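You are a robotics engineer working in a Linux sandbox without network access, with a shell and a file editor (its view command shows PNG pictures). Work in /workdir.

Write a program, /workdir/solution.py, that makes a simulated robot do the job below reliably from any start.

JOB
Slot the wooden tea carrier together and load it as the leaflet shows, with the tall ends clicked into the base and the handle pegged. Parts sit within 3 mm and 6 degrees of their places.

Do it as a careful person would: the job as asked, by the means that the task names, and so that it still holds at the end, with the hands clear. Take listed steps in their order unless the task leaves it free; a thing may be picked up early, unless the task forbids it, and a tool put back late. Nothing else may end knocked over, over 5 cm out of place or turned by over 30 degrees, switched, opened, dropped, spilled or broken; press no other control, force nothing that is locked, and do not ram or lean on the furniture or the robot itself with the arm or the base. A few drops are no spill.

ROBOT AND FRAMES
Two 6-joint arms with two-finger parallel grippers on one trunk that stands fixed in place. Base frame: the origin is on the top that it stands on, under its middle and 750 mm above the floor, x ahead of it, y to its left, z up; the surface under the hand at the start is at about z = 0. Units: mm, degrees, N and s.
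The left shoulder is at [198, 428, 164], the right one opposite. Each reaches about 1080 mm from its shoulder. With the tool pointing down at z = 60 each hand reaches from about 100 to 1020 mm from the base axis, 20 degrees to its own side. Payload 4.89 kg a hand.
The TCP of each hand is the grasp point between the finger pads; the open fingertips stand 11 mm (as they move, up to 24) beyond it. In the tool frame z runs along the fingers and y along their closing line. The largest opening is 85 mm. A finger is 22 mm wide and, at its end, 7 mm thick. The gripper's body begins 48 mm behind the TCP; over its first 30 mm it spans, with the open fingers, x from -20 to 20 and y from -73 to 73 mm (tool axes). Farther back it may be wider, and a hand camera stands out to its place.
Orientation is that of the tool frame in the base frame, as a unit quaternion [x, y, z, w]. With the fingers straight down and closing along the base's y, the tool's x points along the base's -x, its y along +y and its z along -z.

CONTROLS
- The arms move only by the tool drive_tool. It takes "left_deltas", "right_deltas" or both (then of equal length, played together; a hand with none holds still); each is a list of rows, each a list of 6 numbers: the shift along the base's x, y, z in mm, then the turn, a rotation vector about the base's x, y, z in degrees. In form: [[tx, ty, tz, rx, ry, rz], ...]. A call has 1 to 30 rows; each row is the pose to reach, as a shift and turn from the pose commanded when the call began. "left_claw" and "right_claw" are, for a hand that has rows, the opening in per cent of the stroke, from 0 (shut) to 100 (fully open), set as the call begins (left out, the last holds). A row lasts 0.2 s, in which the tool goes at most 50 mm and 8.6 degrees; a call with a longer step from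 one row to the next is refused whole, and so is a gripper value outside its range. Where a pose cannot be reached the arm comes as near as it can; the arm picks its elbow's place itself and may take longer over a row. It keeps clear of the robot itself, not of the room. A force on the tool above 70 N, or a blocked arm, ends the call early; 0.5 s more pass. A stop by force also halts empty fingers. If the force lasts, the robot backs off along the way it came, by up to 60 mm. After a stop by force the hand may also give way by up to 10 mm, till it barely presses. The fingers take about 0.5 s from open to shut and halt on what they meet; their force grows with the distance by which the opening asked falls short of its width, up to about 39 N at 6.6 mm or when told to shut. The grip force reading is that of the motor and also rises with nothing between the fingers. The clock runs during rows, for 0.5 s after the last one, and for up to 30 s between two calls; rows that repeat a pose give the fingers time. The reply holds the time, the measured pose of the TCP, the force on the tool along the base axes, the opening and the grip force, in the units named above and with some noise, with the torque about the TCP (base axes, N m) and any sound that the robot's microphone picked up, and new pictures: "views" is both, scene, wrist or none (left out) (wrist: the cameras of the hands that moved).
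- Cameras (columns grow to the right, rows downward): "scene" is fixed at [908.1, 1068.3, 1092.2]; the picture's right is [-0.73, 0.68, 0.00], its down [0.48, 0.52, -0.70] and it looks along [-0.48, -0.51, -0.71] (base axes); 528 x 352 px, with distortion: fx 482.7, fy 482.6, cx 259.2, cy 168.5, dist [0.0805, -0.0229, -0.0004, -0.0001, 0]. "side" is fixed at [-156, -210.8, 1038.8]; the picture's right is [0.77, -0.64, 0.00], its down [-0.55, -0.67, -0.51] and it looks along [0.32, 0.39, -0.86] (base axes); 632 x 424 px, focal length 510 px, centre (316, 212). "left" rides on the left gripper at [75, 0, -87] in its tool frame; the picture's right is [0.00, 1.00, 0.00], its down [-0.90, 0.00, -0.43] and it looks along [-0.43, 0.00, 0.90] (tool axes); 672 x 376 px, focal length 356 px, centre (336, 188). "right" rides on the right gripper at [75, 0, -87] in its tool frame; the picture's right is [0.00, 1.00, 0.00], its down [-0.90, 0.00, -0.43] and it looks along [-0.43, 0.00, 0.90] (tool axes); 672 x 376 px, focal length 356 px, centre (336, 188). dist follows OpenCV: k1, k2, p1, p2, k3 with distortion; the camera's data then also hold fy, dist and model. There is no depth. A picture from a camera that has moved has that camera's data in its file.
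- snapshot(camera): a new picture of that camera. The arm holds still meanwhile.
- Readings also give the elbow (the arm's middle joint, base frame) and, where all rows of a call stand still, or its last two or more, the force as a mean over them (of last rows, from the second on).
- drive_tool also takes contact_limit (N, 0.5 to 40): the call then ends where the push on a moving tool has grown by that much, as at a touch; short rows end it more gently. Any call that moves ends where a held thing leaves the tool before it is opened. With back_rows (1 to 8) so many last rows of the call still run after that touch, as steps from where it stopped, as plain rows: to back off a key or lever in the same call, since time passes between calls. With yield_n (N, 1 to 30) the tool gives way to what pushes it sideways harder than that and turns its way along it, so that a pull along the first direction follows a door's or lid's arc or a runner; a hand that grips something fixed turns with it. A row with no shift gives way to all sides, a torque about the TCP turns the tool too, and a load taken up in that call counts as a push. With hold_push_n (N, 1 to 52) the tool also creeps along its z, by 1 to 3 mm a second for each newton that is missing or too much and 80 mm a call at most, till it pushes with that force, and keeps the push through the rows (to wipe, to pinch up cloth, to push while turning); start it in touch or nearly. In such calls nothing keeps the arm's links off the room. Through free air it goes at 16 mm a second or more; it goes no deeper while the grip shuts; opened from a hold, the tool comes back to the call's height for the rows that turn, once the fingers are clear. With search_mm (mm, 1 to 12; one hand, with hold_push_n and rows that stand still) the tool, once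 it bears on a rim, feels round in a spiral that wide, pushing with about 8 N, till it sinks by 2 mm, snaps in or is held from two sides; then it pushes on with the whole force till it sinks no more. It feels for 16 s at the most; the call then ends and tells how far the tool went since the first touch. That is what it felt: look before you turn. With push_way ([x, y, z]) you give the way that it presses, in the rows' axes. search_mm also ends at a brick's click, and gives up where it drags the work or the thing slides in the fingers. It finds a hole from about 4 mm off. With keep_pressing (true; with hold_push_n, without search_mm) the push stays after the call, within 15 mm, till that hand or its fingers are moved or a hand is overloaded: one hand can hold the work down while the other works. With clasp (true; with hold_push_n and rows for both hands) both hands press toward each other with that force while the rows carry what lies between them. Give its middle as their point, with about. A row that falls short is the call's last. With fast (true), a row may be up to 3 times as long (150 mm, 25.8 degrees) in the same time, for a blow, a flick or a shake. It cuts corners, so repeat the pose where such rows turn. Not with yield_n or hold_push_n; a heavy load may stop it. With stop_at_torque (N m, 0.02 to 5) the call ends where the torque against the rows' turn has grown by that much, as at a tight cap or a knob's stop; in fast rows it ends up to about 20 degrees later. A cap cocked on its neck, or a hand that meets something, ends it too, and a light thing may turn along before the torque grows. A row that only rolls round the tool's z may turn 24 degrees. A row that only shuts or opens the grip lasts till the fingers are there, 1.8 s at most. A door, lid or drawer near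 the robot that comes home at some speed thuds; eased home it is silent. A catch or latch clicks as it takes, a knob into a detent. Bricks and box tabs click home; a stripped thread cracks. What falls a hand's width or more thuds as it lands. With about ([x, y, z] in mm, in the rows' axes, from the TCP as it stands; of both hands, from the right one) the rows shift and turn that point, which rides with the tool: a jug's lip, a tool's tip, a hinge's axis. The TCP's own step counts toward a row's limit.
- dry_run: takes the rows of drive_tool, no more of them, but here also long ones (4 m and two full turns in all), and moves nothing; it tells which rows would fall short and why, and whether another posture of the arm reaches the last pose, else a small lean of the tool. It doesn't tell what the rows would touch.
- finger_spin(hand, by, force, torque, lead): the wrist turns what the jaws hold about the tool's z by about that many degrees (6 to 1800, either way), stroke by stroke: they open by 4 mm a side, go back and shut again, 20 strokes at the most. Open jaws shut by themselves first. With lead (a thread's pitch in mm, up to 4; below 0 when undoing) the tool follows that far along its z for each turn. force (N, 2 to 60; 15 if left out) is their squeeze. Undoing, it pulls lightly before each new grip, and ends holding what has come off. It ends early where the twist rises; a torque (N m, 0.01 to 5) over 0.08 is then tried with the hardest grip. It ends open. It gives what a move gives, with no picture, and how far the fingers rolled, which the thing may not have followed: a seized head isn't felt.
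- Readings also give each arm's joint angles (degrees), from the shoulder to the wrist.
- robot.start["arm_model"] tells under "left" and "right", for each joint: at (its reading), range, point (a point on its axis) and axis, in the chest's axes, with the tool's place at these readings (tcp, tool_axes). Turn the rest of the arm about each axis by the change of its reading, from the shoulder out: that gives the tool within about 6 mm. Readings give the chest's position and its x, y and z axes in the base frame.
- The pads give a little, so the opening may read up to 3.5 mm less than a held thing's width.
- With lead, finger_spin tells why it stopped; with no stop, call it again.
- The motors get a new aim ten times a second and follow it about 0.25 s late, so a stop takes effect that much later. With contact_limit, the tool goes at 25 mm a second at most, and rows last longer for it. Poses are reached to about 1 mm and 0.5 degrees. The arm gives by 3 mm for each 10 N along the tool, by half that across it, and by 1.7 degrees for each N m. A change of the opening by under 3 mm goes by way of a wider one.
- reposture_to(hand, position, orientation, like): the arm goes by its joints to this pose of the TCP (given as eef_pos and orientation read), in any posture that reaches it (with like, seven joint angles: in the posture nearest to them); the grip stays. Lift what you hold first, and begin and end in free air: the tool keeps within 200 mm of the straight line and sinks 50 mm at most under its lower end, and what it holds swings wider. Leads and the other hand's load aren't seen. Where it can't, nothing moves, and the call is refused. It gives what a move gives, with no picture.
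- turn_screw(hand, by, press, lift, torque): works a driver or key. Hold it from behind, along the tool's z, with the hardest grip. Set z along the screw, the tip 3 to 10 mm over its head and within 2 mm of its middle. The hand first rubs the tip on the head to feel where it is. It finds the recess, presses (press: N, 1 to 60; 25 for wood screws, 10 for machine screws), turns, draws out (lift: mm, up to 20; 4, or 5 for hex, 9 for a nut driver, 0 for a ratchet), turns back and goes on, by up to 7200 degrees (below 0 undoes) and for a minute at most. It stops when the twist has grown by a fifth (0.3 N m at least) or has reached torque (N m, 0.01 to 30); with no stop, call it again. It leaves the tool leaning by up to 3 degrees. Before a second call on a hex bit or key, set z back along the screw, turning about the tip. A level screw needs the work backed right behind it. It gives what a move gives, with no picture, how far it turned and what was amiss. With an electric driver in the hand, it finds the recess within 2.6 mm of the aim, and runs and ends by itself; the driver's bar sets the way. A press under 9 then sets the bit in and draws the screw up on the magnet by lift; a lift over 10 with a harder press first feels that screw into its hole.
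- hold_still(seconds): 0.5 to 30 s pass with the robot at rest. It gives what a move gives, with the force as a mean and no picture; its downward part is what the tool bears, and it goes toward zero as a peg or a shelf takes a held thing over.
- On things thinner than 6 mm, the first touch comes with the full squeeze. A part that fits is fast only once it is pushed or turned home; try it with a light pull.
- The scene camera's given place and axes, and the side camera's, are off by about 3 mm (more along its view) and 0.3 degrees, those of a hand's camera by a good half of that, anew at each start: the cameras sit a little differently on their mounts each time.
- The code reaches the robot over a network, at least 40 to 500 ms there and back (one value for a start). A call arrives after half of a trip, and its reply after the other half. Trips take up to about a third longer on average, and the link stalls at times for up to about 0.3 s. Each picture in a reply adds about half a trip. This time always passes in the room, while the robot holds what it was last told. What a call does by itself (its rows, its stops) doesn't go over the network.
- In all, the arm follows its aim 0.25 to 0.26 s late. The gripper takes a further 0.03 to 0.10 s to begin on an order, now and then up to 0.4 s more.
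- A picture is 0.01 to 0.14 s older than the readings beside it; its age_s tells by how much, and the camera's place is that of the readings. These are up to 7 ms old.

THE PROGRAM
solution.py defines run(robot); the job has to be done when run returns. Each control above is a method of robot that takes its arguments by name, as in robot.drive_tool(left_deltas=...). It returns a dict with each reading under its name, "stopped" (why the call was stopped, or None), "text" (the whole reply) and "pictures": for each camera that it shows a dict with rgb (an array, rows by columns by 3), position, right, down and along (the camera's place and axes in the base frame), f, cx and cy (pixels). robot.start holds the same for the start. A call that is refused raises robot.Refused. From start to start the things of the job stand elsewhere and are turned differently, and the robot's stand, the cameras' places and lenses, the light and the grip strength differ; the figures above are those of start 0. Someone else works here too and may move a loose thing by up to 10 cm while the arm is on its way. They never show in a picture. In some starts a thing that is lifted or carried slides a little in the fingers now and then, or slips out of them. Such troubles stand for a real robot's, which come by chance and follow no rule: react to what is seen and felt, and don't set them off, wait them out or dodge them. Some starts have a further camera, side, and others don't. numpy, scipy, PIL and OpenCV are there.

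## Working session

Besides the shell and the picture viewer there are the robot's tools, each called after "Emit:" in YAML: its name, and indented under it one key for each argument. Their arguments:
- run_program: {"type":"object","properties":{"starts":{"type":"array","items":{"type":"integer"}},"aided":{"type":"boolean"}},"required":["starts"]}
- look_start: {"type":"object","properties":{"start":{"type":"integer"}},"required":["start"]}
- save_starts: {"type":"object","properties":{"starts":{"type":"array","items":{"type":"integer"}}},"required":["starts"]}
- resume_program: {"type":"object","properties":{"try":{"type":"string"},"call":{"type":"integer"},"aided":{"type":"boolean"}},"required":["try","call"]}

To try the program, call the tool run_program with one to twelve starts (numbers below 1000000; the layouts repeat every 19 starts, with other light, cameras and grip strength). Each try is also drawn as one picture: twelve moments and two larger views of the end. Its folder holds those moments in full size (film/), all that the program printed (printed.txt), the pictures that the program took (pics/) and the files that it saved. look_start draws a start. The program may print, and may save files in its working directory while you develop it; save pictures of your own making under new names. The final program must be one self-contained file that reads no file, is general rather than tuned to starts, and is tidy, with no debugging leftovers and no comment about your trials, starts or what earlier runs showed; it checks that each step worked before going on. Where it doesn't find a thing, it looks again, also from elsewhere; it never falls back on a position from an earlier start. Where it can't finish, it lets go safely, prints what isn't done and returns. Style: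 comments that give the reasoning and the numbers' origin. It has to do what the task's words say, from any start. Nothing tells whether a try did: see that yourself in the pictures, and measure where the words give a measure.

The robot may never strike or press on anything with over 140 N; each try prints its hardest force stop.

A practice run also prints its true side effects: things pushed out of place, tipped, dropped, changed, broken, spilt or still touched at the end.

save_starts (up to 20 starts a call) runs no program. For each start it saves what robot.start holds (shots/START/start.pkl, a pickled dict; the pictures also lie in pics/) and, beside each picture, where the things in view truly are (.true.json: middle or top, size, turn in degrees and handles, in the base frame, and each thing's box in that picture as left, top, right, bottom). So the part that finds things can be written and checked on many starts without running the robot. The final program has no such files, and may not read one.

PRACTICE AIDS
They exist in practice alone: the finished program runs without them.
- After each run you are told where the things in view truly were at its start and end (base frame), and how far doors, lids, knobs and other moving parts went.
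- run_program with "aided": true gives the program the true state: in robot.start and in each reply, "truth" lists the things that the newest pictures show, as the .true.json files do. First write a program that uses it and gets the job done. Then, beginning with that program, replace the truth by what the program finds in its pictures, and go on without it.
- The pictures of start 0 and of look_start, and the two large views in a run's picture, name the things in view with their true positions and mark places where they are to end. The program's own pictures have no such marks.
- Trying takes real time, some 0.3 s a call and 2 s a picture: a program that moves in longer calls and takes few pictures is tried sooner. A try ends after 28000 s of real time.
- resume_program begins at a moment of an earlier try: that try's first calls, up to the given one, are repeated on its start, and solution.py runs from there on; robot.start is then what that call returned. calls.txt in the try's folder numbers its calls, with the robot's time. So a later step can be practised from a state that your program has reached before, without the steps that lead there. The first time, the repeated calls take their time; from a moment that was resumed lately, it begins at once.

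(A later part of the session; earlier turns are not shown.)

```bash
cd /workdir; sed -n 1,330p src/h_job.py
```

```text
# ---------------------------------------------------------------------------------------------
# The job
# ---------------------------------------------------------------------------------------------

CELL_X, CELL_Y = 76.0, 37.0  # the middles of the cells between the boards
BAR_LEVEL = GROOVE_FLOOR + WINDOW - 8  # the windows' sill
CARRIER_TOP = GROOVE_FLOOR + 134
FACES = 149 + END_GROOVE + 4, 149 - END_GROOVE + 4  # how far from home the bar meets the tall ends
ORDER = [TALL_END] * 2 + [CROSS] * 2 + [CENTRE] + [RAIL] * 2 + [BAR] + [PEG] * 2 + [CUP] * 4 + [POT, CREAMER, LID]
PUSH = {TALL_END: 16, CROSS: 8, CENTRE: 10, RAIL: 10, LID: 3}  # the catch takes at 9 N
FAIR = 150     # the cost of a plan above which other ways are tried first
PATIENCE = 14  # troubles in a row before the work is given up; six steps in vain count as one


def places_for(shape, carrier):
    """The places of a kind of part, as the leaflet shows them. Each way starts where the part
    is still some 10 mm clear of everything, for it to be measured there."""
    base = carrier[0]

    def host(kind):
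        return next(thing for thing in carrier if thing.shape is kind)

    def from_above(on, at, *heights, **options):
        return Place(on, at, [moved(at, height * Z) for height in heights], **options)

    def past_bar(on, at, height, last=6):
        """A 55 mm thing would graze the bar, so it keeps 4 mm further out till it is below."""
        _, y, foot = (inv(base.pose) @ on.pose @ at)[:3, 3]
        out = 4 * np.sign(y) * on.pose[:3, :3].T @ base.pose[:3, 1]
        under = BAR_LEVEL - 4 - foot - height
        return Place(on, at, [moved(at, shift) for shift in (
            out + (CARRIER_TOP + 10 - foot) * Z, out + under * Z, (under - 3) * Z, last * Z)])

    far = 1 if base.pose[0, 1] > 0 else -1  # the side of the carrier away from the robot
    if shape in (TALL_END, CROSS):
        groove = END_GROOVE if shape is TALL_END else CROSS_GROOVE
        return [from_above(base, pose(x, 0, GROOVE_FLOOR, 90), 24, 15) for x in (-groove, groove)]
    if shape is CENTRE:  # it has 2 mm of room at either end between the tall ends
        return [from_above(base, pose(0, 0, BASE_TOP), CARRIER_TOP + 12 - BASE_TOP, 46)]
    if shape is RAIL:
        return [from_above(base, pose(0, y, BASE_TOP), 56, 46) for y in (-RAIL_NOTCH, RAIL_NOTCH)]
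    if shape is BAR:  # from either end, 1 mm above the sills
        at = pose(0, 0, BAR_LEVEL)
        return [Place(base, at, [moved(at, (FACES[0] + 15) * end * X + Z)], drop=1) for end in (-1, 1)]
    if shape is PEG:  # once half its shaft is in, it drops home by itself
        return [from_above(host(BAR), pose(x, 0, 14 - PEG_SHAFT), 46, cost=cost, drop=drop)
                for x in (-PEG_HOLE, PEG_HOLE) for cost, drop in ((0, 0), (15, 11))]
    if shape is CUP:
        return [past_bar(base, pose(x, y, BASE_TOP), 68) for x in (-CELL_X, CELL_X) for y in (-CELL_Y, CELL_Y)]
    if shape is POT:
        return [past_bar(base, pose(0, far * CELL_Y, BASE_TOP), 58)]
    if shape is CREAMER:  # the spout points outward
        return [past_bar(base, pose(0, -far * CELL_Y, BASE_TOP, -90 * far), 42)]
    return [past_bar(host(POT), pose(z=58 - 6.5), 10, 11)]  # the lid's plug sinks 6.5 mm into the pot


class Hands:
    """The single moves: taking a thing up, fitting it into its place, and letting it go."""

    def __init__(self, rig, eyes):
        self.rig, self.eyes = rig, eyes
        self.watchers = []  # the arms whose cameras are on the joint that is being made

    def arrive(self, arm, runs_of, group):
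        """Takes the hand to the start of its runs, and finds the things that they lead to."""
        def start():
            return runs_of()[0].poses[0]

        self.rig.travel(arm, start(), runs_of())
        if group and (not self.eyes.locate(arm, group) or norm(delta(arm.tool, start())) > 15):
            self.rig.travel(arm, start(), runs_of())

    def grasp(self, plan, runs_of):
        """Shuts the fingers on a thing, after a last look from just short of it. Returns the
        thing's pose in the tool frame."""
        rig, arm, thing = self.rig, plan.arm, plan.thing
        rig.open(arm, plan.grip.come)
        self.arrive(arm, runs_of, thing.group)
        rig.line(arm, moved(plan.entry, max(arm.tool[2, 3] - plan.entry[2, 3], 0) * Z), plan.entry)
        views = [self.eyes.look(arm)]
        if not self.eyes.confirm(thing.group, views, 3) and not thing.fallen:  # that may lie half hidden
            raise Missing(thing.group)
        if len(thing.group) > 1:  # it has some play in its rack or its place
            fit(views, [Body([thing], [1, 1, 0, 0, 0, 1] if thing.shape.round else [0.3, 0.3, 0, 1, 0, 0.2])],
                rig.things)
        return self.shut_on(plan)

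    def shut_on(self, plan):
        """Goes by feel from the entry to the grasp and shuts the fingers; backs off if that fails."""
        rig, arm, thing, grip = self.rig, plan.arm, plan.thing, plan.grip
        rig.settle(arm, plan.entry, within=0.8)
        entry, grasp = arm.aim, plan.grasp
        try:
            if rig.feel(arm, grasp @ inv(plan.entry) @ entry, 5) and norm(delta(arm.tool, grasp)[:3]) > 2:
                raise Trouble(f"the fingers met something on their way to the {thing.name}")
            rig.drive(arm, [arm.aim], 0)
            # A round thing that lies may be caught at a wider or narrower part than was meant.
            if abs(arm.gap - grip.width) > (max(4, grip.rough * grip.width / 4) if thing.shape.round else 2.5):
                raise Trouble(f"the fingers shut to {arm.gap:.0f} mm on the {thing.name}, not to {grip.width:.0f}")
        except Trouble:
            rig.open(arm, grip.come)
            rig.feel(arm, entry, 8, 8)
            raise
        # The pads centre the thing and square it to themselves; the rest stays as it was seen.
        return twist(untwist(inv(arm.tool) @ grasp) * (1, 0, 1, 0, 1, 0)) @ inv(grip.tool)

    def take(self, plan):
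        rig, arm, thing = self.rig, plan.arm, plan.thing
        grip = self.grasp(plan, lambda: plan.taking(rig.touching(thing)))
        way_out = plan.way_out @ inv(plan.grasp) @ arm.aim
        arm.hold(thing, grip)
        thing.leave()
        rig.line(arm, way_out, speed=15)
        rig.line(arm, lifted(arm.aim, arm.gap, arm.load))

    def hand_over(self, give, take):
        """One hand holds a thing out; the other looks at it and takes it."""
        rig, giver, taker, thing = self.rig, give.arm, take.arm, give.thing
        self.arrive(giver, give.putting, [])
        rig.open(taker, take.grip.come)
        views = self.watch(give) + self.watch(give, from_above=True)
        self.measure(give, [self.eyes.look(giver)] + views)
        for back in (SLANT, 0):
            # Its own camera alone tells the taker where the thing is by its own readings.
            fit(views, [Body([thing], [2] * 6, thing.pose @ pose(*thing.shape.middle))], rig.things)
            giver.grip = inv(giver.tool) @ thing.pose
            run = Run([take.entry @ pose(z=-back), take.grasp], take.grip.come)
            if rig.room_for(taker, [run], giver.bare_balls(giver.q, give.grip.come)[0]) < -4:
                raise NoWay(f"the {thing.name} is not held so that the {taker.name} hand can take it")
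            if back:
                rig.travel(taker, run.poses[0], alone=True)
                views.append(self.eyes.look(taker))
        rig.line(taker, take.entry)
        taker.hold(thing, self.shut_on(take))
        giver.held = None
        rig.open(giver, give.grip.come)
        rig.line(giver, giver.aim @ pose(z=-SLANT), speed=15)

    def watch(self, plan, from_above=False):
        """A list with the other hand's picture of the held part and its joint. The holding hand's
        own camera lies in the plane in which a part can slide between the pads, and sees little
        of that."""
        arm, thing = plan.arm, plan.thing
        points = np.vstack([apply(thing.pose, thing.shape.box), apply(plan.goal, thing.shape.middle)])
        if thing.shape is PEG:  # only its shaft shows from the side
            points = apply(thing.pose, beads((0, 0, 12), (0, 0, -20), 8))
        if thing.shape is BAR:  # from its leading half to the tall end ahead
            ahead = (plan.goal[:3, 3] - plan.way()[0][:3, 3]) @ thing.pose[:3, 0]
            points = apply(thing.pose, [(x * np.sign(ahead), y, z) for x in (30, 230)
                                        for y in (-40, 40) for z in (-60, 20)])
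        across = np.degrees(np.arctan2(arm.tool[1, 1], arm.tool[0, 1]))
        downs, headings = ((80, 70, 60, 45), (90, 270)) if from_above else ((35, 45, 55), (0, 180))
        views = self.eyes.view_of([self.rig.other(arm)], points, (280, 340, 400, 470), downs,
                                  across + np.array(headings), [thing], plan.putting())
        self.watchers = [arm] + [view.arm for view in views]
        return views

    def pictures(self):
        return [self.eyes.look(arm) for arm in self.watchers]

    def measure(self, plan, views, pushed=0):
        """Fits the held part and what it goes into together, to views of both; the first is the
        holding hand's. What the cameras and the arms' readings are off by then drops out. The
        carrier may have been pushed lengthwise by so many mm."""
        things, arm, held, host = self.rig.things, plan.arm, plan.thing, plan.place.host
        mounts = mounts_for(views, arm)
        play = 1.5 if held.shape in CROCKERY else 0.15  # a round wall rocks between flat pads
        swing = 3 if len(views) > 1 or held.shape in BOARDS else 0.5
        slide = 3 if len(views) > 1 or held.shape is not PEG else 0.2  # dark between the pads
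        part = Body([held], [slide, play, slide, play, swing, 0.15], arm.tool)
        bodies = [] if host is GROUND else [levelled([thing for thing in host.group if thing is not held])]
        if pushed:
            scan(views[1:] or views, bodies[0], things, [pushed, 4, 0, 0, 0, 2])
        if bodies:
            fit(views, bodies, things, mounts, (3, 2))
        if slide > 1:
            find_in_hand(views, part, things)
        fit(views, [*bodies, part], things, mounts, (3, 2, 1, 0.5))
        if host.shape in (BAR, POT):  # these lie loose in the carrier
            loose = Body([host], [3, 1 if host.shape is BAR else 3, 0.3, 0.1, 0.1, 0.3])
            if host.shape is BAR:
                find_lengthwise(views, loose, things)
            fit(views, [loose], things)
        arm.grip = inv(arm.tool) @ held.pose

    def clicked(self, plan):
        """Whether the held part is a tall end whose catch has taken."""
        host = plan.place.host
        return (plan.thing.shape is TALL_END and host.shape is BASE
                and self.rig.clicks > sum(thing.shape is TALL_END for thing in host.group))

    def lower(self, plan):
        """Lowers the held part into its place by feel. Returns whether it got home."""
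        rig, arm, shape = self.rig, plan.arm, plan.thing.shape
        way, foot = plan.tools()[:-1], arm.grip[:3, 3]
        joint = shape in PUSH and plan.place.host is not GROUND

        def short():
            return plan.thing.pose[2, 3] - plan.goal[2, 3]

        if shape in (CENTRE, *CROCKERY) and len(way) > 1:
            rig.settle(arm, way[0], foot, 0.8)
        if any(rig.feel(arm, tool, 2.5) for tool in way[1:]):  # a harder touch turns it in the pads
            return False
        rig.settle(arm, way[-1], foot, 0.5)
        touched = rig.feel(arm, moved(arm.aim, -(short() + 8) * Z), 5 if joint else 2.5, 2)
        if not joint:
            return touched and short() < 8  # whatever else it could stand on is much higher
        search = {"search_mm": 3} if short() > 2.5 else {}
        rig.drive(arm, [arm.aim] * (2 if search else 5), hold_push_n=PUSH[shape], push_way=[0, 0, -1], **search)
        if shape is TALL_END and plan.place.host.shape is BASE:
            return self.clicked(plan)
        if short() < 6:  # it may have slid in the pads instead of going in
            self.measure(plan, self.pictures())
        return short() < 3 and tilt_of(inv(plan.goal) @ plan.thing.pose) < (4 if shape is LID else 1.5)

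    def slide(self, plan):
        """Slides the bar through both windows in stages. A miss would push the light carrier
        along almost unfelt, so each stage is looked at, from the side and from above. Rubbing in
        a window stops it too, so after each stop the short stages get 1 N more, up to 6."""
        rig, arm, misses, push = self.rig, plan.arm, 0, 3
        for _ in range(14):
            start, home = plan.tools()
            home = moved(home, plan.place.drop * Z)
            way = unit(home[:3, 3] - start[:3, 3])
            short = (home[:3, 3] - arm.tool[:3, 3]) @ way
            if short < 3 or misses > 3:
                if abs(short) < 3:
                    rig.settle(arm, home)
                return misses <= 3
            tip = apply(arm.grip, (149 * np.sign(plan.thing.pose[:3, 0] @ way), 0, 7))
            face = next((face for face in FACES if -9 < short - face < 3), None)
            if face:  # it has not gone in
                misses, stop = misses + 1, face + 12
            else:
                rig.settle(arm, moved(home, -short * way), tip)
                stops = FACES[0] - 15, 150, FACES[1] + 12, FACES[1] - 15
                stop = next((stop for stop in stops if stop < short - 8), 0)
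            length, step = short - stop, 1.5 if stop + 15 in FACES else 6
            if rig.feel(arm, moved(arm.aim, length * way), 6 if face else push if length < 33 else 3, step):
                push = min(push + 1, 6)
            views = self.watch(plan, from_above=True) + self.watch(plan)
            self.measure(plan, [self.eyes.look(arm)] + views, pushed=16 if push == 3 else 32)
        return False

    def peg(self, plan):
        """Tries for the hole in hops from 4 mm above the bar. The tip finds it from about 1 mm off,
        so the hops go round a hexagon, and then along the pads, where the peg may have slid.
        Rubbing about for it would drag the bar along."""
        rig, arm = self.rig, plan.arm
        home, height = plan.tools()[-1], PEG_SHAFT + 4
        along = unit(np.cross(home[:3, 1], Z))
        for a, b in ((0, 0), (-1.8, 0), (0.9, 1.6), (0.9, -1.6), (-0.9, 1.6), (-0.9, -1.6), (1.8, 0),
                     (-3.6, 0), (3.6, 0)):
            above = moved(home, a * along + b * np.cross(Z, along) + height * Z)
            if not rig.feel(arm, above, 3):
                rig.settle(arm, above, arm.grip[:3, 3], 0.6)
                # 8 N let the tip's chamfer find the hole; the rest of the way is free.
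                rig.feel(arm, moved(arm.aim, (PEG_SHAFT - 12 - height) * Z), 8, 2)
            short = arm.tool[2, 3] - home[2, 3]
            if short < PEG_SHAFT - 9:
                if not plan.place.drop:
                    rig.feel(arm, moved(arm.aim, -(short + 4) * Z), 4, 2)
                return True
            height = short + 4
            rig.line(arm, moved(arm.aim, 4 * Z))
        return False

    def back_out(self, plan):
        """Takes the held part back along its way, by feel."""
        *way, home = plan.tools()
        for tool in way[::-1]:
            if norm(tool[:3, 3] - home[:3, 3]) > norm(plan.arm.tool[:3, 3] - home[:3, 3]) + 1:
                self.rig.feel(plan.arm, tool, 6, 8)

    def put(self, plan):
        """Takes the held part to the start of its way, measures it there and fits it, a few times
        if need be."""
        rig, arm, thing, host = self.rig, plan.arm, plan.thing, plan.place.host
        fitting = self.lower
        if host.group[0].shape is BASE:
            fitting = {BAR: self.slide, PEG: self.peg}.get(thing.shape, fitting)
        self.arrive(arm, plan.putting, [] if host is GROUND else host.group)
        # It may have slid down in the pads by some 20 mm, so the end of its descent is felt.
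        start = plan.tools()[0]
        rig.line(arm, moved(start, np.clip(arm.tool[2, 3] - start[2, 3], 0, 18) * Z), speed=30)
        for _ in range(3):
            if rig.feel(arm, plan.tools()[0], 3, 6) and not self.clicked(plan):
                rig.feel(arm, moved(arm.aim, 10 * Z), 3)
            if self.clicked(plan):
                break
            views = self.watch(plan, from_above=True) if fitting == self.slide else []
            views += self.watch(plan)
            self.measure(plan, [self.eyes.look(arm)] + views)
            if rig.room_for(arm, plan.putting()) < rig.least_slack(arm):
                raise NoWay(f"there is no room to put the {thing.name} in as it is held")
            if fitting(plan):
                break
            self.back_out(plan)
        else:
            raise Trouble(f"the {thing.name} does not go into its place")
        thing.pose, thing.fallen = plan.goal, tilt_of(plan.goal) > 1
        if host is not GROUND:
            thing.join(host)
        self.let_go(plan)

    def let_go(self, plan):
        rig, arm = self.rig, plan.arm
        arm.held = None
        rig.open(arm, plan.grip.go)
        rig.line(arm, moved(arm.aim, 30 * Z), speed=10)
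        rig.line(arm, lifted(arm.aim, arm.gap))

    def draw(self, plan, load):
        """Grasps a thing where it stands, and slides it to its goal along with the rest of the load."""
        rig, arm = self.rig, plan.arm
        hold = self.grasp(plan, plan.putting)
        start, target = arm.tool, plan.goal @ inv(hold)
        target[2, 3] = start[2, 3]
        if not rig.feel(arm, target @ inv(start) @ arm.aim, 12, 3):  # the carrier slides at under 6 N
            rig.settle(arm, target, hold[:3, 3])
        change = arm.tool @ inv(start)
        for thing in load:
            thing.pose = change @ thing.pose
        levelled(plan.thing.group)
        self.let_go(plan)

    def centre(self, plan, locate):
```

```bash
cd /workdir; sed -n 330,713p src/h_job.py
```

```text
    def centre(self, plan, locate):
        """Slides a piece of crockery to the middle of its place. It shifts as the pads shut on it,
        so it is watched meanwhile; locate(thing, views) tells where it stands."""
        rig, arm, thing = self.rig, plan.arm, plan.thing
        arm.hold(thing, self.grasp(plan, plan.putting))
        try:
            self.watch(plan)
            for _ in range(3):
                locate(thing, self.pictures())
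                arm.grip, off = inv(arm.tool) @ thing.pose, inv(thing.pose) @ plan.goal
                turn = yaw_of(off) if thing.shape is CREAMER else 0
                if norm(off[:2, 3]) < 0.7 and abs(turn) < 1.5:
                    break
                target = moved(thing.pose @ pose(yaw=turn), (plan.goal - thing.pose)[:3, 3] * (1, 1, 0))
                rig.feel(arm, target @ inv(thing.pose) @ arm.aim, 6, 2)
        finally:
            self.let_go(plan)

    def press(self, plan):
        """Presses a tall end back into its catch, with shut fingers on its top."""
        rig, arm = self.rig, plan.arm
        rig.drive(arm, [arm.aim], 0)
        self.arrive(arm, plan.putting, plan.thing.group)
        rig.line(arm, moved(plan.grasp, 8 * Z))
        if rig.feel(arm, moved(arm.aim, -14 * Z), 4, 2):
            rig.drive(arm, [arm.aim] * 5, hold_push_n=12, push_way=[0, 0, -1])
        rig.line(arm, lifted(arm.aim, 0))

    def peg_top(self, plan):
        """How far the top of a peg is above its proper height, as the shut fingers feel it."""
        rig, arm = self.rig, plan.arm
        tips = apply(arm.aim, [(x, 0, fingertip(0)) for x in (-9, 9)])
        lowest = tips[tips[:, 2] < tips[:, 2].min() + 2].mean(0)
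        tool = moved(arm.aim, apply(plan.goal, (0, 0, 50)) - lowest)
        rig.drive(arm, [arm.aim], 0)
        rig.line(arm, moved(tool, (arm.aim[2, 3] - tool[2, 3]) * Z))
        rig.feel(arm, moved(tool, -8 * Z), 3, 2)
        height = arm.tool[2, 3] - tool[2, 3]
        rig.line(arm, lifted(arm.aim, 0))
        return height

    def rise(self):
        """After a trouble, takes both hands straight up into free air, by feel."""
        for arm in self.rig.arms:
            for _ in range(3):
                top = lifted(arm.tool, arm.gap, arm.load)
                if top[2, 3] < arm.tool[2, 3] + 8 or not self.rig.feel(arm, top, 8, 8):
                    break


class Job:
    """Works through the leaflet, and finds a way on after each trouble."""

    def __init__(self, robot):
        self.rig = Rig(robot)
        self.eyes, self.planner = Eyes(self.rig), Planner(self.rig)
        self.hands = Hands(self.rig, self.eyes)
        self.plan, self.puts = None, 0  # the plan in hand, and the tries to put its thing down
        self.places = {}  # for each thing in the carrier, its place in the base's frame
        self.errors = {}  # for those that lie loose in it, how far off they were last seen
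        self.mended = collections.Counter()  # how often each thing was pressed or set right
        self.lost = []    # what is Missing and has to be found again
        self.inspected = False

    @property
    def carrier(self):
        return next((thing.group for thing in self.rig.things if thing.shape is BASE), [])

    @property
    def holder(self):
        return next((arm for arm in self.rig.arms if arm.held), None)

    def fitted(self, *shapes):
        return [thing for thing in self.carrier if thing.shape in shapes]

    def loose(self, shape):
        return [thing for thing in self.rig.things if thing.shape is shape and thing not in self.carrier]

    def to_do(self):
        """The parts that are not yet in the carrier, in the leaflet's order."""
        shapes = list(ORDER)
        for thing in self.carrier[1:]:
            shapes.remove(thing.shape)
        return shapes

    def to_mend(self):
        """The things in the carrier that need a hand again, the least tried first. Which tall
        end has let go cannot be heard. Half the tolerance is left for the error of seeing."""
        ends = self.fitted(TALL_END)
        things = ends if self.rig.clicks < len(ends) else []
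        things += [thing for thing, error in self.errors.items() if error > 0.55]
        return sorted((thing for thing in things if self.mended[thing] < 3), key=self.mended.__getitem__)

    def free_places(self, shape):
        return [place for place in places_for(shape, self.carrier)
                if all(norm((place.pose - thing.pose)[:3, 3]) > 25 for thing in self.fitted(shape))]

    # --- the steps ---

    def step(self):
        if self.lost:
            self.recover()
        elif self.holder:
            self.put_down()
        elif self.to_mend():
            self.mend(self.to_mend()[0])
        elif self.to_do():
            self.take_next()
        else:
            self.inspect()

    def recover(self):
        """Finds what is missing. A part may have dropped back into its rack, or into its place."""
        missing, thing = self.lost[0], self.lost[0].group[0]
        places = self.free_places(thing.shape) if self.to_do()[:1] == [thing.shape] else []
        self.eyes.find_again(missing.group, missing.region,
                             [place.pose for place in places + self.planner.slots(thing)])
        self.lost.pop(0)
        limits = (3, 3, 3, 4, 1, 3) if thing.shape in BOARDS else (5, 5, 5, UPRIGHT, UPRIGHT, 15)
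        for place, turn in itertools.product(places, same_looking(thing.shape)):
            if np.all(np.abs(untwist(inv(place.pose @ turn) @ thing.pose)) < limits):
                thing.pose, thing.fallen = place.pose @ turn, False
                thing.join(place.host)
                self.places[thing] = self.places.get(place.host, HERE) @ place.at @ turn
                if thing.shape in (BAR, *CROCKERY):
                    self.review(thing, self.both_sides([thing]))
                print(f"The {thing.name} has dropped into its place.")
                return

    def take_next(self):
        shape = self.to_do()[0]
        # The first tall end is a handle by which the carrier can be drawn to a better place.
        if len(self.carrier) == 2 and not self.roomy(0) and self.shift_carrier(lambda: self.roomy(12)):
            return
        things, places = self.loose(shape), self.free_places(shape)
        fallen = [thing for thing in things if thing.fallen]
        tiers = [(ROOMY, FAIR), (NEAR_ROBOT, FAIR), (NEAR_ROBOT, np.inf)] + [(BRUSHING, np.inf)] * bool(fallen)
        for self.planner.margins, bound in tiers:
            plan = next(filter(None, self.planner.ways_up(things, places, bound)), None)
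            if plan:
                break
        self.planner.margins = ROOMY
        if plan:
            self.plan, self.puts = plan, 0
            self.hands.take(plan)
            return
        if not self.shift_carrier(lambda: self.planner.choose(things, self.free_places(shape))
                                  or self.planner.choose(fallen, None, np.inf, rough_grips)):
            raise Missing((fallen or things)[0].group, f"no hand can bring the {shape.name} to its place as it is seen")
        self.lost += [Missing([thing]) for thing in fallen if not self.holder]  # it may have leant on the carrier

    def roomy(self, spare):
        """Whether the arms can work round the carrier where it stands. A shoulder sweeps 222 mm
        wide at its height, and the bar needs a free way to one of the tall ends."""
        rig, (bar,) = self.rig, self.loose(BAR)
        corners = [(a * x, b * y, 0) for x, y in ((114, 28), (149, 9)) for a in (-1, 1) for b in (-1, 1)]
        corners = apply(self.carrier[0].pose, corners)[:, :2]
        if min(norm(corners - arm.hub[:2]).min() for arm in rig.arms) < 222 + spare:
            return False
        with rig.imagining(without=[thing for shape in BOARDS for thing in self.loose(shape)]):
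            places = [place for place in self.free_places(BAR) if gaps_to(
                KEEP_OUT + rig.things, Thing(BAR, place.host.pose @ place.way[0]).balls[None])[0] > 6 + spare / 2]
            return places and any(self.planner.best_put(arm, bar, grip, places)[1] for arm in rig.arms
                                  for grip in grips_for(BAR) if grip.cost < 10 and grip.tool[0, 3] < -100)

    def shift_carrier(self, good):
        """Draws the carrier to the nearest pose that is `good`, or else first takes a piece of
        crockery out of the way. Returns whether it could."""
        rig, planner, base = self.rig, self.planner, self.carrier[0]
        others = [thing for thing in rig.things if thing not in self.carrier]
        crockery = [thing for thing in others if thing.shape in CROCKERY and not thing.fallen]
        fixed = KEEP_OUT + [thing for thing in others if thing not in crockery]
        body, start, options = Body(self.carrier), base.pose, []
        handles = self.fitted(RAIL if self.fitted(BAR) else TALL_END)  # the bar is in the way at the ends
        for end, far, heading, yaw in itertools.product(handles, (15, 30, 50, 75, 100, 130, 160),
                                                        range(0, 360, 30), (0, -12, 12, -25, 25, -40, 40)):
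            shift = pose(*far * pose(yaw=heading)[:2, 0], 0, yaw)
            way = sweep([end.pose, start @ shift @ self.places[end]], 20, 8) @ inv(self.places[end])
            balls = np.array([Thing(BASE, T).balls for T in way])

            def blocks(things, margin):
                gaps = gaps_to(things, balls)
                return gaps.min() < min(gaps[0], 10) - 0.5 or gaps[-1] < min(gaps[0], margin) - 0.5

            if not blocks(fixed, 12):
                in_way = [thing for thing in crockery if blocks([thing], 25)]
                options.append((far + 3 * abs(yaw) + 150 * len(in_way), end, shift, way, in_way))
        patience = 80  # each test of a pose may take a few seconds
        for _, end, shift, way, in_way in sorted(options, key=lambda option: option[0]):
            with rig.imagining(without=in_way):
                body.place(way[-1])
                worth_it = good()
                body.place(start)
                plan = worth_it and planner.in_place(end, base, shift @ self.places[end], grips_for(end.shape))
            patience -= len(self.carrier) > 2
            if plan and in_way:
                with rig.imagining(besides=[Thing(BASE, T) for T in way]):
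                    spots = planner.spots(in_way[0])
                plan = spots and planner.choose(in_way[:1], spots)
            if plan:
                self.plan, self.puts = plan, 0
                if in_way:
                    self.hands.take(plan)
                else:
                    self.hands.draw(plan, self.carrier)
                    self.eyes.locate(plan.arm, self.carrier)
                    print("The carrier is drawn to where the arms have room.")
            if plan or not patience:
                return bool(plan)
        return False

    def put_down(self):
        """Takes the held thing where it was meant to go; if that has failed, the next best way."""
        arm, plans, thing = self.holder, [self.plan], self.holder.held
        if self.puts or self.plan.place is None:
            due = self.to_do()[:1] == [thing.shape]
            ways = self.planner.ways_down(arm, self.plan.grip, self.free_places(thing.shape) if due else [], self.puts)
            plans = next(filter(None, ways), None)
        self.puts += 1
        if plans is None:
            raise Trouble(f"there is no room to put the {thing.name} down")
        self.plan = plans[0]
        if len(plans) > 1:
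            try:
                self.hands.hand_over(*plans)
            finally:
                if self.holder is not arm:
                    self.plan, self.puts = plans[1], 0
            print(f"The {thing.name} is handed over.")
            return
        self.hands.put(self.plan)
        if thing in self.carrier:
            self.check(self.plan)
        elif thing.fallen:  # it will have toppled
            self.lost.append(Missing([thing]))

    def mend(self, thing):
        """Presses a tall end home again, or slides a loose thing to the middle of its place."""
        self.mended[thing] += 1
        grips = touches() if thing.shape is TALL_END else grips_for(thing.shape)
        self.plan = self.planner.in_place(thing, self.carrier[0], self.places[thing], grips)
        if self.plan and thing.shape is TALL_END:
            self.hands.press(self.plan)
        elif self.plan and thing.shape is BAR:
            self.hands.draw(self.plan, [thing, *self.riders(thing)])
            self.review(thing, self.both_sides([thing]))
        elif self.plan:
            self.hands.centre(self.plan, self.error_of)
            self.review(thing, self.hands.pictures())

    # --- the checks ---

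    def riders(self, thing):
        """What moves along with a thing in the carrier."""
        return self.fitted({BAR: PEG, POT: LID, LID: POT}.get(thing.shape))

    def check(self, plan):
        """Makes sure that the part just let go sits in its place. The boards were seen in their
        joints while they were held, and cannot leave them."""
        thing, host = plan.thing, plan.place.host
        self.places[thing] = self.places.get(host, HERE) @ plan.place.at @ plan.turn_out
        if thing.shape is PEG:
            height = self.hands.peg_top(plan)
            if abs(height) > 4:
                thing.leave()
                raise Missing([thing], f"the peg's top is felt {height:+.0f} mm off its height")
        if thing.shape not in BOARDS:
            self.review(thing, self.hands.pictures())
        print(f"The {thing.name} is in its place.")

    def off_place(self, thing):
        """How far a thing is off its place in the carrier, as a share of the 3 mm and 6 degrees allowed."""
        off = inv(self.carrier[0].pose @ self.places[thing]) @ thing.pose
        return max(norm(off[:3, 3]) / 3, abs(yaw_of(off)) / 6)

    def error_of(self, thing, views):
        """Measures how far a loose thing is off its place; None if the views do not show it near there."""
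        things, base = self.rig.things, self.carrier[0]
        fit(views, [levelled(self.carrier)], things, mounts_for(views, views[0].arm), (3, 2, 1, 0.5))
        goal, spout = base.pose @ self.places[thing], thing.shape is CREAMER
        body = Body([thing], [3, 3, 0.3, 0.1, 0.1, 5 if spout else 0.3], riders=self.riders(thing))
        believed = thing.pose
        body.place(goal @ pose(yaw=spout * yaw_of(inv(goal) @ believed)))
        scan(views, body, things, [8, 2 if thing.shape is BAR else 8, 0, 0, 0, 0])
        if spout and not self.holder:  # the fingers may hide it
            find_spout(views, body, things)
        if thing.shape is BAR:
            find_lengthwise(views, body, things)
        fit(views, [body], things)
        seen = support(views, [thing], things) > PRESENT
        if seen and thing.shape is not PEG:  # a peg can only be where its hole is
            return self.off_place(thing)
        body.place(believed)
        return 0 if seen else None

    def review(self, thing, views):
        """Notes how well a loose thing sits. Bad news has to be borne out by a view of its own."""
        error = self.error_of(thing, views)
        for extra, downs in enumerate(((75, 85, 60), (50, 40, 60))):
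            if error is None or error > 0.55 and not extra:
                views = views + self.eyes.close_view([thing], downs)
                error = self.error_of(thing, views)
        self.errors[thing] = error
        if error is None:
            del self.errors[thing]
            thing.leave()
            raise Missing([thing], f"the {thing.name} is not seen in its place")

    def both_sides(self, things):
        across = yaw_of(self.carrier[0].pose) + 90
        return [view for turn in (0, 180) for view in self.eyes.close_view(things, (62, 72, 52), [across + turn])]

    def inspect(self):
        """Looks the loaded carrier over."""
        views = self.both_sides(self.carrier)
        if not self.eyes.confirm(self.carrier, views[:1]):
            raise Missing(self.carrier)
        for thing in self.fitted(BAR, PEG, CUP, CREAMER, LID):  # the lid hides the pot, and tells for it
            self.review(thing, views)
        self.inspected = True

    # --- the whole ---

    def learn_from(self, trouble):
        """What is missing has to be found, and a pose that gave trouble is shunned. A loose thing
        that the fingers have fumbled may have fallen over, and a peg may have dragged the bar."""
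        plan = self.plan
        self.errors.update({bar: self.off_place(bar) for bar in self.fitted(BAR)})
        if isinstance(trouble, Missing):
            self.lost.append(trouble)
        elif plan and not self.lost and not self.holder:
            self.planner.shunned.append((plan.arm, plan.grasp))
            if not isinstance(trouble, NoWay) and len(plan.thing.group) == 1:
                plan.thing.fallen = True
                self.lost.append(Missing([plan.thing]))
        elif plan and not self.lost and plan.place:
            self.planner.shunned.append((plan.arm, plan.tools()[-1]))

    def work(self):
        self.eyes.survey()
        troubles, least_left, shaken = 0, len(ORDER), False
        while self.to_do() or self.to_mend() or not self.inspected:
            try:
                if shaken:
                    self.hands.rise()
                shaken = False
                self.step()
                troubles += 1 / 6
            except Trouble as trouble:
                print(f"Trouble: {trouble}.")
                troubles, shaken = troubles + 1, True
                self.learn_from(trouble)
            if len(self.to_do()) < least_left:
                troubles, least_left = 0, len(self.to_do())
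            if troubles > PATIENCE:
                raise Trouble("the work does not get on")

    def finish(self):
        """Puts down what is still held, takes the hands clear and tells what is not done."""
        for _ in range(4):
            try:
                self.hands.rise()
                if self.holder:
                    self.puts = 4
                    self.put_down()
                break
            except Trouble as trouble:
                print(f"Trouble: {trouble}.")
        left = [f"{shape.name} not in its place" for shape in self.to_do()]
        left += [f"{thing.name} off its place" for thing, error in self.errors.items() if error > 1]
        if self.rig.clicks < len(self.fitted(TALL_END)):
            left.append("a tall end not clicked in")
        if not left and not self.inspected:
            left.append("the last look at the carrier")
        print("Not done: " + ", ".join(left) + "." if left else "The carrier is assembled and loaded.")


def run(robot):
    job = Job(robot)
    try:
        job.work()
    except Exception as trouble:  # whatever it was, the hands still have to let go safely
        print(f"Giving up: {trouble}.")
    job.finish()
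```

```bash
cd /workdir; cat src/f_eyes.py
```

```text
# ---------------------------------------------------------------------------------------------
# Looking about
# ---------------------------------------------------------------------------------------------

CAMERA_TILT = 25.5  # of a hand camera's view against the fingers
SURVEY_HEIGHT = 520.0  # 1.5 mm a pixel, so that a peg's head is 10 pixels wide
UPRIGHT = 8.0  # the tilt up to which a thing may in truth stand straight


class Eyes:
    """Takes the cameras where they can see, and keeps the things' poses up to date."""

    def __init__(self, rig):
        self.rig, self.robot = rig, rig.robot
        self.spots = np.array([(x, y, 30.0) for x in range(-90, 671, 40) for y in range(-590, 811, 40)])

    def look(self, arm):
        picture = self.rig.listen(self.robot.snapshot(camera=arm.name))["pictures"][arm.name]
        arm.tool = moved(camera_pose(picture) @ inv(arm.lens), arm.level * Z)  # the newest reading
        if arm.held:
            arm.held.pose = arm.tool @ arm.grip
        return View(arm, self.rig.other(arm), picture)

    def vantages(self, arm, points, distances, downs, heading, subject, runs):
        """Yields (cost, arm, tool pose) from which the arm's camera sees the points, the best first.

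        The camera stands at one of the distances, looks down at one of the angles, and as nearly
        along one of the headings as it can. `runs` are what the other arm has to do meanwhile.
        """
        rig, other, middle = self.rig, self.rig.other(arm), points.mean(0)
        tools, costs = [], []
        for yaw, (i, down), (j, distance) in itertools.product(
                range(0, 360, 15), enumerate(downs), enumerate(distances)):
            # The fingers hang into the picture, so the subject goes 8 degrees below its middle.
            tool = tool_at(0, 0, 0, yaw, 98 - down - CAMERA_TILT)
            eye = middle - distance * pose(yaw=yaw, pitch=down)[:3, 0]
            tools.append(moved(tool, eye - (tool @ arm.lens)[:3, 3]))
            askew = min((abs(wrap(yaw - wanted)) for wanted in heading), default=0)
            costs.append(6 * i + 4 * j + (askew * np.cos(np.radians(down)) / 10) ** 2)
        angles = arm.solve(tools)
        costs = np.array(costs) + 0.04 * norm(angles - arm.q) + (60 if arm.held else 0)
        picture = self.robot.start["pictures"][arm.name]
        things = [thing for thing in rig.things if thing not in subject]
        partner = None if other.held else rig.post(other)  # an empty arm can be sent away
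        clear, found = runs and rig.clear_of(other, runs), []
        for k in np.argsort(costs)[:np.isfinite(costs).sum()]:
            while found and found[0][0] <= costs[k]:
                cost, best = heapq.heappop(found)
                yield cost, arm, tools[best]
            if rig.slack(arm, angles[k], partner=partner)[0] < 3:
                continue
            sight = Sight(arm, other, tools[k], angles[k], picture)
            if not other.held:
                sight.hands.pop()
            hidden = 1 - sight.sees(points, things).mean()
            if hidden < 0.7 and (not runs or clear(angles[k])):
                heapq.heappush(found, (costs[k] + 100 * hidden, k))
        yield from ((cost, arm, tools[k]) for cost, k in sorted(found))

    def view_of(self, arms, points, distances, downs, heading=(), subject=(), runs=()):
        """A picture of the points by whichever of the arms sees them best, in a list that is
        empty if none can."""
        options = [self.vantages(arm, points, distances, downs, heading, subject, runs) for arm in arms]
        for _, arm, tool in itertools.islice(heapq.merge(*options, key=lambda option: option[0]), 6):
            try:
                self.rig.travel(arm, tool, alone=bool(self.rig.other(arm).held))
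            except NoWay:
                continue
            return [self.look(arm)]
        return []

    def next_survey_view(self, earlier, region=TABLE):
        """Takes the picture that adds the most to the earlier ones of a region of the table."""
        rig, options = self.rig, []
        low, high = np.transpose(region)
        spots = self.spots[np.all((self.spots[:, :2] > low) & (self.spots[:, :2] < high), 1)]
        wanted = np.ones(len(spots))
        for view in earlier:
            near = np.minimum(600 / norm(spots - view.camera[:3, 3]), 1) ** 4
            wanted *= 1 - 0.7 * near * view.sees(spots, KEEP_OUT)
        # A shoulder that turns outward sweeps low over the table, where the tall ends may stand.
        wary = not any(thing.shape is TALL_END for thing in rig.things)
        for arm in rig.arms:
            tools = []
            for x, y, yaw, down in itertools.product(range(50, 501, 150), range(-550, 751, 130),
                                                     range(0, 360, 30), (90, 70)):
                tool = tool_at(0, 0, 0, yaw, 98 - down - CAMERA_TILT)
                tools.append(moved(tool, (x, y, SURVEY_HEIGHT) - (tool @ arm.lens)[:3, 3]))
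            angles = arm.solve(tools)
            picture = self.robot.start["pictures"][arm.name]
            sight = Sight(arm, rig.other(arm), arm.tool, arm.q, picture)
            for tool, q in zip(tools, angles):
                if q[0] > (-45 if wary else -120):
                    sight.mount = tool @ arm.lens
                    worth = wanted * np.minimum(600 / norm(spots - sight.mount[:3, 3]), 1) ** 4
                    worth *= sight.inside(sight.project(spots), 15) / (1 + norm(q - arm.q) / 1000)
                    worth *= min([1] + [0.2 + norm(view.mount[:3, 3] - sight.mount[:3, 3]) / 300
                                        for view in earlier])
                    options.append((worth.sum(), worth, arm, tool, q))
        options.sort(key=lambda option: -option[0])
        tried = []
        for most, worth, arm, tool, q in options[:400]:
            if tried and 0.8 * most < max(option[0] for option in tried):
                break
            if rig.slack(arm, q)[0] > 0:
                sight = Sight(arm, rig.other(arm), tool, q, self.robot.start["pictures"][arm.name])
                tried.append((worth[sight.sees(spots, KEEP_OUT)].sum(), arm, tool))
        for alone, (_, arm, tool) in itertools.product((True, False), sorted(tried, key=lambda option: -option[0])[:8]):
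            try:
                rig.travel(arm, tool, alone=alone)
            except NoWay:
                continue
            return self.look(arm)
        raise Trouble("no hand can get a further view of the table")

    def calibrate(self, base):
        """Measures how each camera sits on its mount, and each arm's height error.

        The base is the gauge: it must come out the same from above and from two sides, and flat
        on the table.
        """
        rig = self.rig
        corners = apply(base.pose, [(x, y, BASE_TOP) for x in (-134, 0, 134) for y in (-98, 0, 98)])
        for arm in rig.arms:
            toward = np.degrees(np.arctan2(*(base.middle - arm.hub)[1::-1]))
            views = []
            for downs, turn in (((85, 75), 0), ((52, 62, 72), -65), ((52, 62, 72), 65)):
                views += self.view_of([arm], corners, (320, 370, 430), downs, [toward + turn], [base])
            if not views:
                raise Trouble(f"the {arm.name} hand can get no view of the base")
            body = Body([base], [5, 5, 3, 0.3, 0.3, 2])
            scan(views[:1], body, rig.things, [9, 9, 0, 0, 0, 3])
            fit(views, [body], rig.things, [Mount(views)], (4, 2, 1, 0.5, 0.5))
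            if support(views, [base], rig.things) < PRESENT:
                raise Trouble("the base is not where it was seen")
            arm.eye, arm.level = views[0].correction, -base.pose[2, 3]
            arm.tool, arm.aim = moved(arm.tool, arm.level * Z), moved(arm.aim, arm.level * Z)
            base.pose = pose(*base.pose[:2, 3], 0, yaw_of(base.pose))

    def survey(self):
        """Finds all that is on the table, large things first so that they mask the small."""
        rig = self.rig
        for arm in rig.arms:
            rig.line(arm, moved(arm.tool, (420 - arm.tool[2, 3]) * Z))
        rig.things = [Thing(Shape("leaflet's side", [block(400, 800, -700, 900, 0, 280)]), HERE)]
        views, leaflet = [], None
        while len(views) < 7 or leaflet is None:
            if len(views) == 14:
                raise Trouble("the leaflet is nowhere to be seen")
            views.append(self.next_survey_view(views))
            leaflet = find_leaflet(views) if len(views) >= 7 else None
        rig.things = [leaflet]
        for kit in KITS[:2]:
            self.find(kit, views)
        self.calibrate(rig.things[1])
        for view in views:
            view.mount, view.correction = moved(view.mount, view.arm.level * Z), view.arm.eye
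        for kit in KITS[2:]:
            bar = [thing for thing in rig.things if thing.shape is BAR]
            self.find(kit, views, around([bar[0].middle], 150) if kit.shape is BAR_RACK else TABLE)
        centre = [thing for thing in rig.things if thing.shape is CENTRE]
        find_lengthwise(views, Body(centre), rig.things, 21)  # its slot is 40 mm too long

    def find(self, kit, views, region=TABLE, tries=8):
        """Adds the things of a kit that are not yet known. Doubtful ones get a closer look, and
        while one is missing the region is viewed from further places."""
        rig, doubted = self.rig, []
        for _ in range(tries):
            for score, group in sightings(views, KEEP_OUT + rig.things, kit, region) if views else ():
                if score < DOUBTFUL or overlaps(group[0], rig.things + doubted):
                    continue
                if score > SURE or self.closer_look(group):
                    rig.things += group
                    if sum(thing.shape is kit.shape for thing in rig.things) >= kit.number:
                        return group
                else:
                    doubted.append(group[0])
            views.append(self.next_survey_view(views, region))
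        raise Trouble(f"a {kit.shape.name} is nowhere to be seen")

    def find_again(self, group, near, hints):
        """Finds things that were moved or dropped: in the region `near`, else anywhere. The hints
        are poses in which a dropped thing would be partly hidden."""
        first, views = group[0], []
        with self.rig.imagining(without=group):
            for region, count in ((near, 3), (near, 2), (TABLE, 5), (TABLE, 4)):
                for _ in range(count):
                    with self.rig.imagining(besides=[] if first.fallen else group):
                        views.append(self.next_survey_view(views, region))
                    if self.find_standing(group, views, region):
                        return
                if len(group) == 1 and self.find_fallen(first, views, region, hints):
                    return
        raise Trouble(f"the {first.name} is nowhere to be seen")

    def find_standing(self, group, views, region):
        first = group[0]
        kit = next((kit for kit in KITS if kit.shape is first.shape), None)
        if kit is None or first.fallen and first.shape is not PEG:  # a peg is best told by its colour
            return False
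        if len(group) > 1:
            kit = Kit([(thing.shape, inv(first.pose) @ thing.pose) for thing in group], kit.heights, 360)
        for score, found in sightings(views, KEEP_OUT + self.rig.things, kit, region)[:1]:
            if score > SURE or score > DOUBTFUL and self.closer_look(found):
                for thing, twin in zip(group, found):
                    thing.pose, thing.fallen = twin.pose, twin.fallen
                return True
        return False

    def find_fallen(self, thing, views, region, hints):
        """Looks for a thing that may lie any way up, and makes sure of it from three sides. Its
        slope and height show best in views across its length."""
        rig, things, believed, close = self.rig, KEEP_OUT + self.rig.things, thing.pose, []
        if fit_fallen(views, thing, things, region, hints, rig.random) > DOUBTFUL:
            length = yaw_of(thing.pose @ pose(pitch=90 * thing.shape.round))
            with rig.imagining(besides=[thing]):
                for turn, downs in ((90, (50, 60, 70)), (270, (60, 50, 70)), (35, (45, 55, 70))):
                    close += self.close_view([thing], downs, [length + turn])
            views += close
        if not close or fit_fallen(close if len(close) > 2 else views, thing, things, around([thing.middle], 40),
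                                   [thing.pose, *hints], rig.random) < PRESENT:
            thing.pose = believed
            return False
        thing.pose = canonical(thing.shape, thing.pose)
        thing.fallen = tilt_of(thing.pose) > UPRIGHT or thing.pose[2, 3] > 4
        if not thing.fallen:
            thing.pose = pose(*thing.pose[:2, 3], 0, yaw_of(thing.pose))
        return True

    def close_view(self, group, downs, heading=()):
        """A list with a picture of the things' tops by whichever hand sees them best."""
        corners = [apply(thing.pose, thing.shape.box) for thing in group]
        points = np.vstack([some[np.argsort(-some[:, 2])[:4]] for some in corners])
        distances = (240, 300, 400) if group[0].shape is PEG else (300, 350, 420) if group[0].shape.round else (400, 460)
        return self.view_of(self.rig.arms, points, distances, downs, heading, group)

    def closer_look(self, group):
        with self.rig.imagining(besides=group):
            views = self.close_view(group, (70, 85, 55))
        return bool(views) and self.confirm(group, views)

    def locate(self, arm, group):
        """Fits things to a picture from where the hand is, else to one from a better place.
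        Returns whether the hands have stayed where they were."""
        if self.confirm(group, [self.look(arm)]):
            return True
        if not self.closer_look(group):
            raise Missing(group)
        return False

    def confirm(self, group, views, reach=9.0):
        """Fits things that stand on the table as one, near where they are believed to be.
        Returns whether they are there; if not, the belief stays."""
        things, before = self.rig.things, [thing.pose for thing in group]
        first = group[0]
        swing = 3 if not first.shape.round else 12 if tilt_of(first.pose) > 20 else 0
        if (fit_on_table(views, group, things, reach, swing) > PRESENT
                and right_colour(views, first, things)):
            return True
        for thing, old in zip(group, before):
            thing.pose = old
        return False
```

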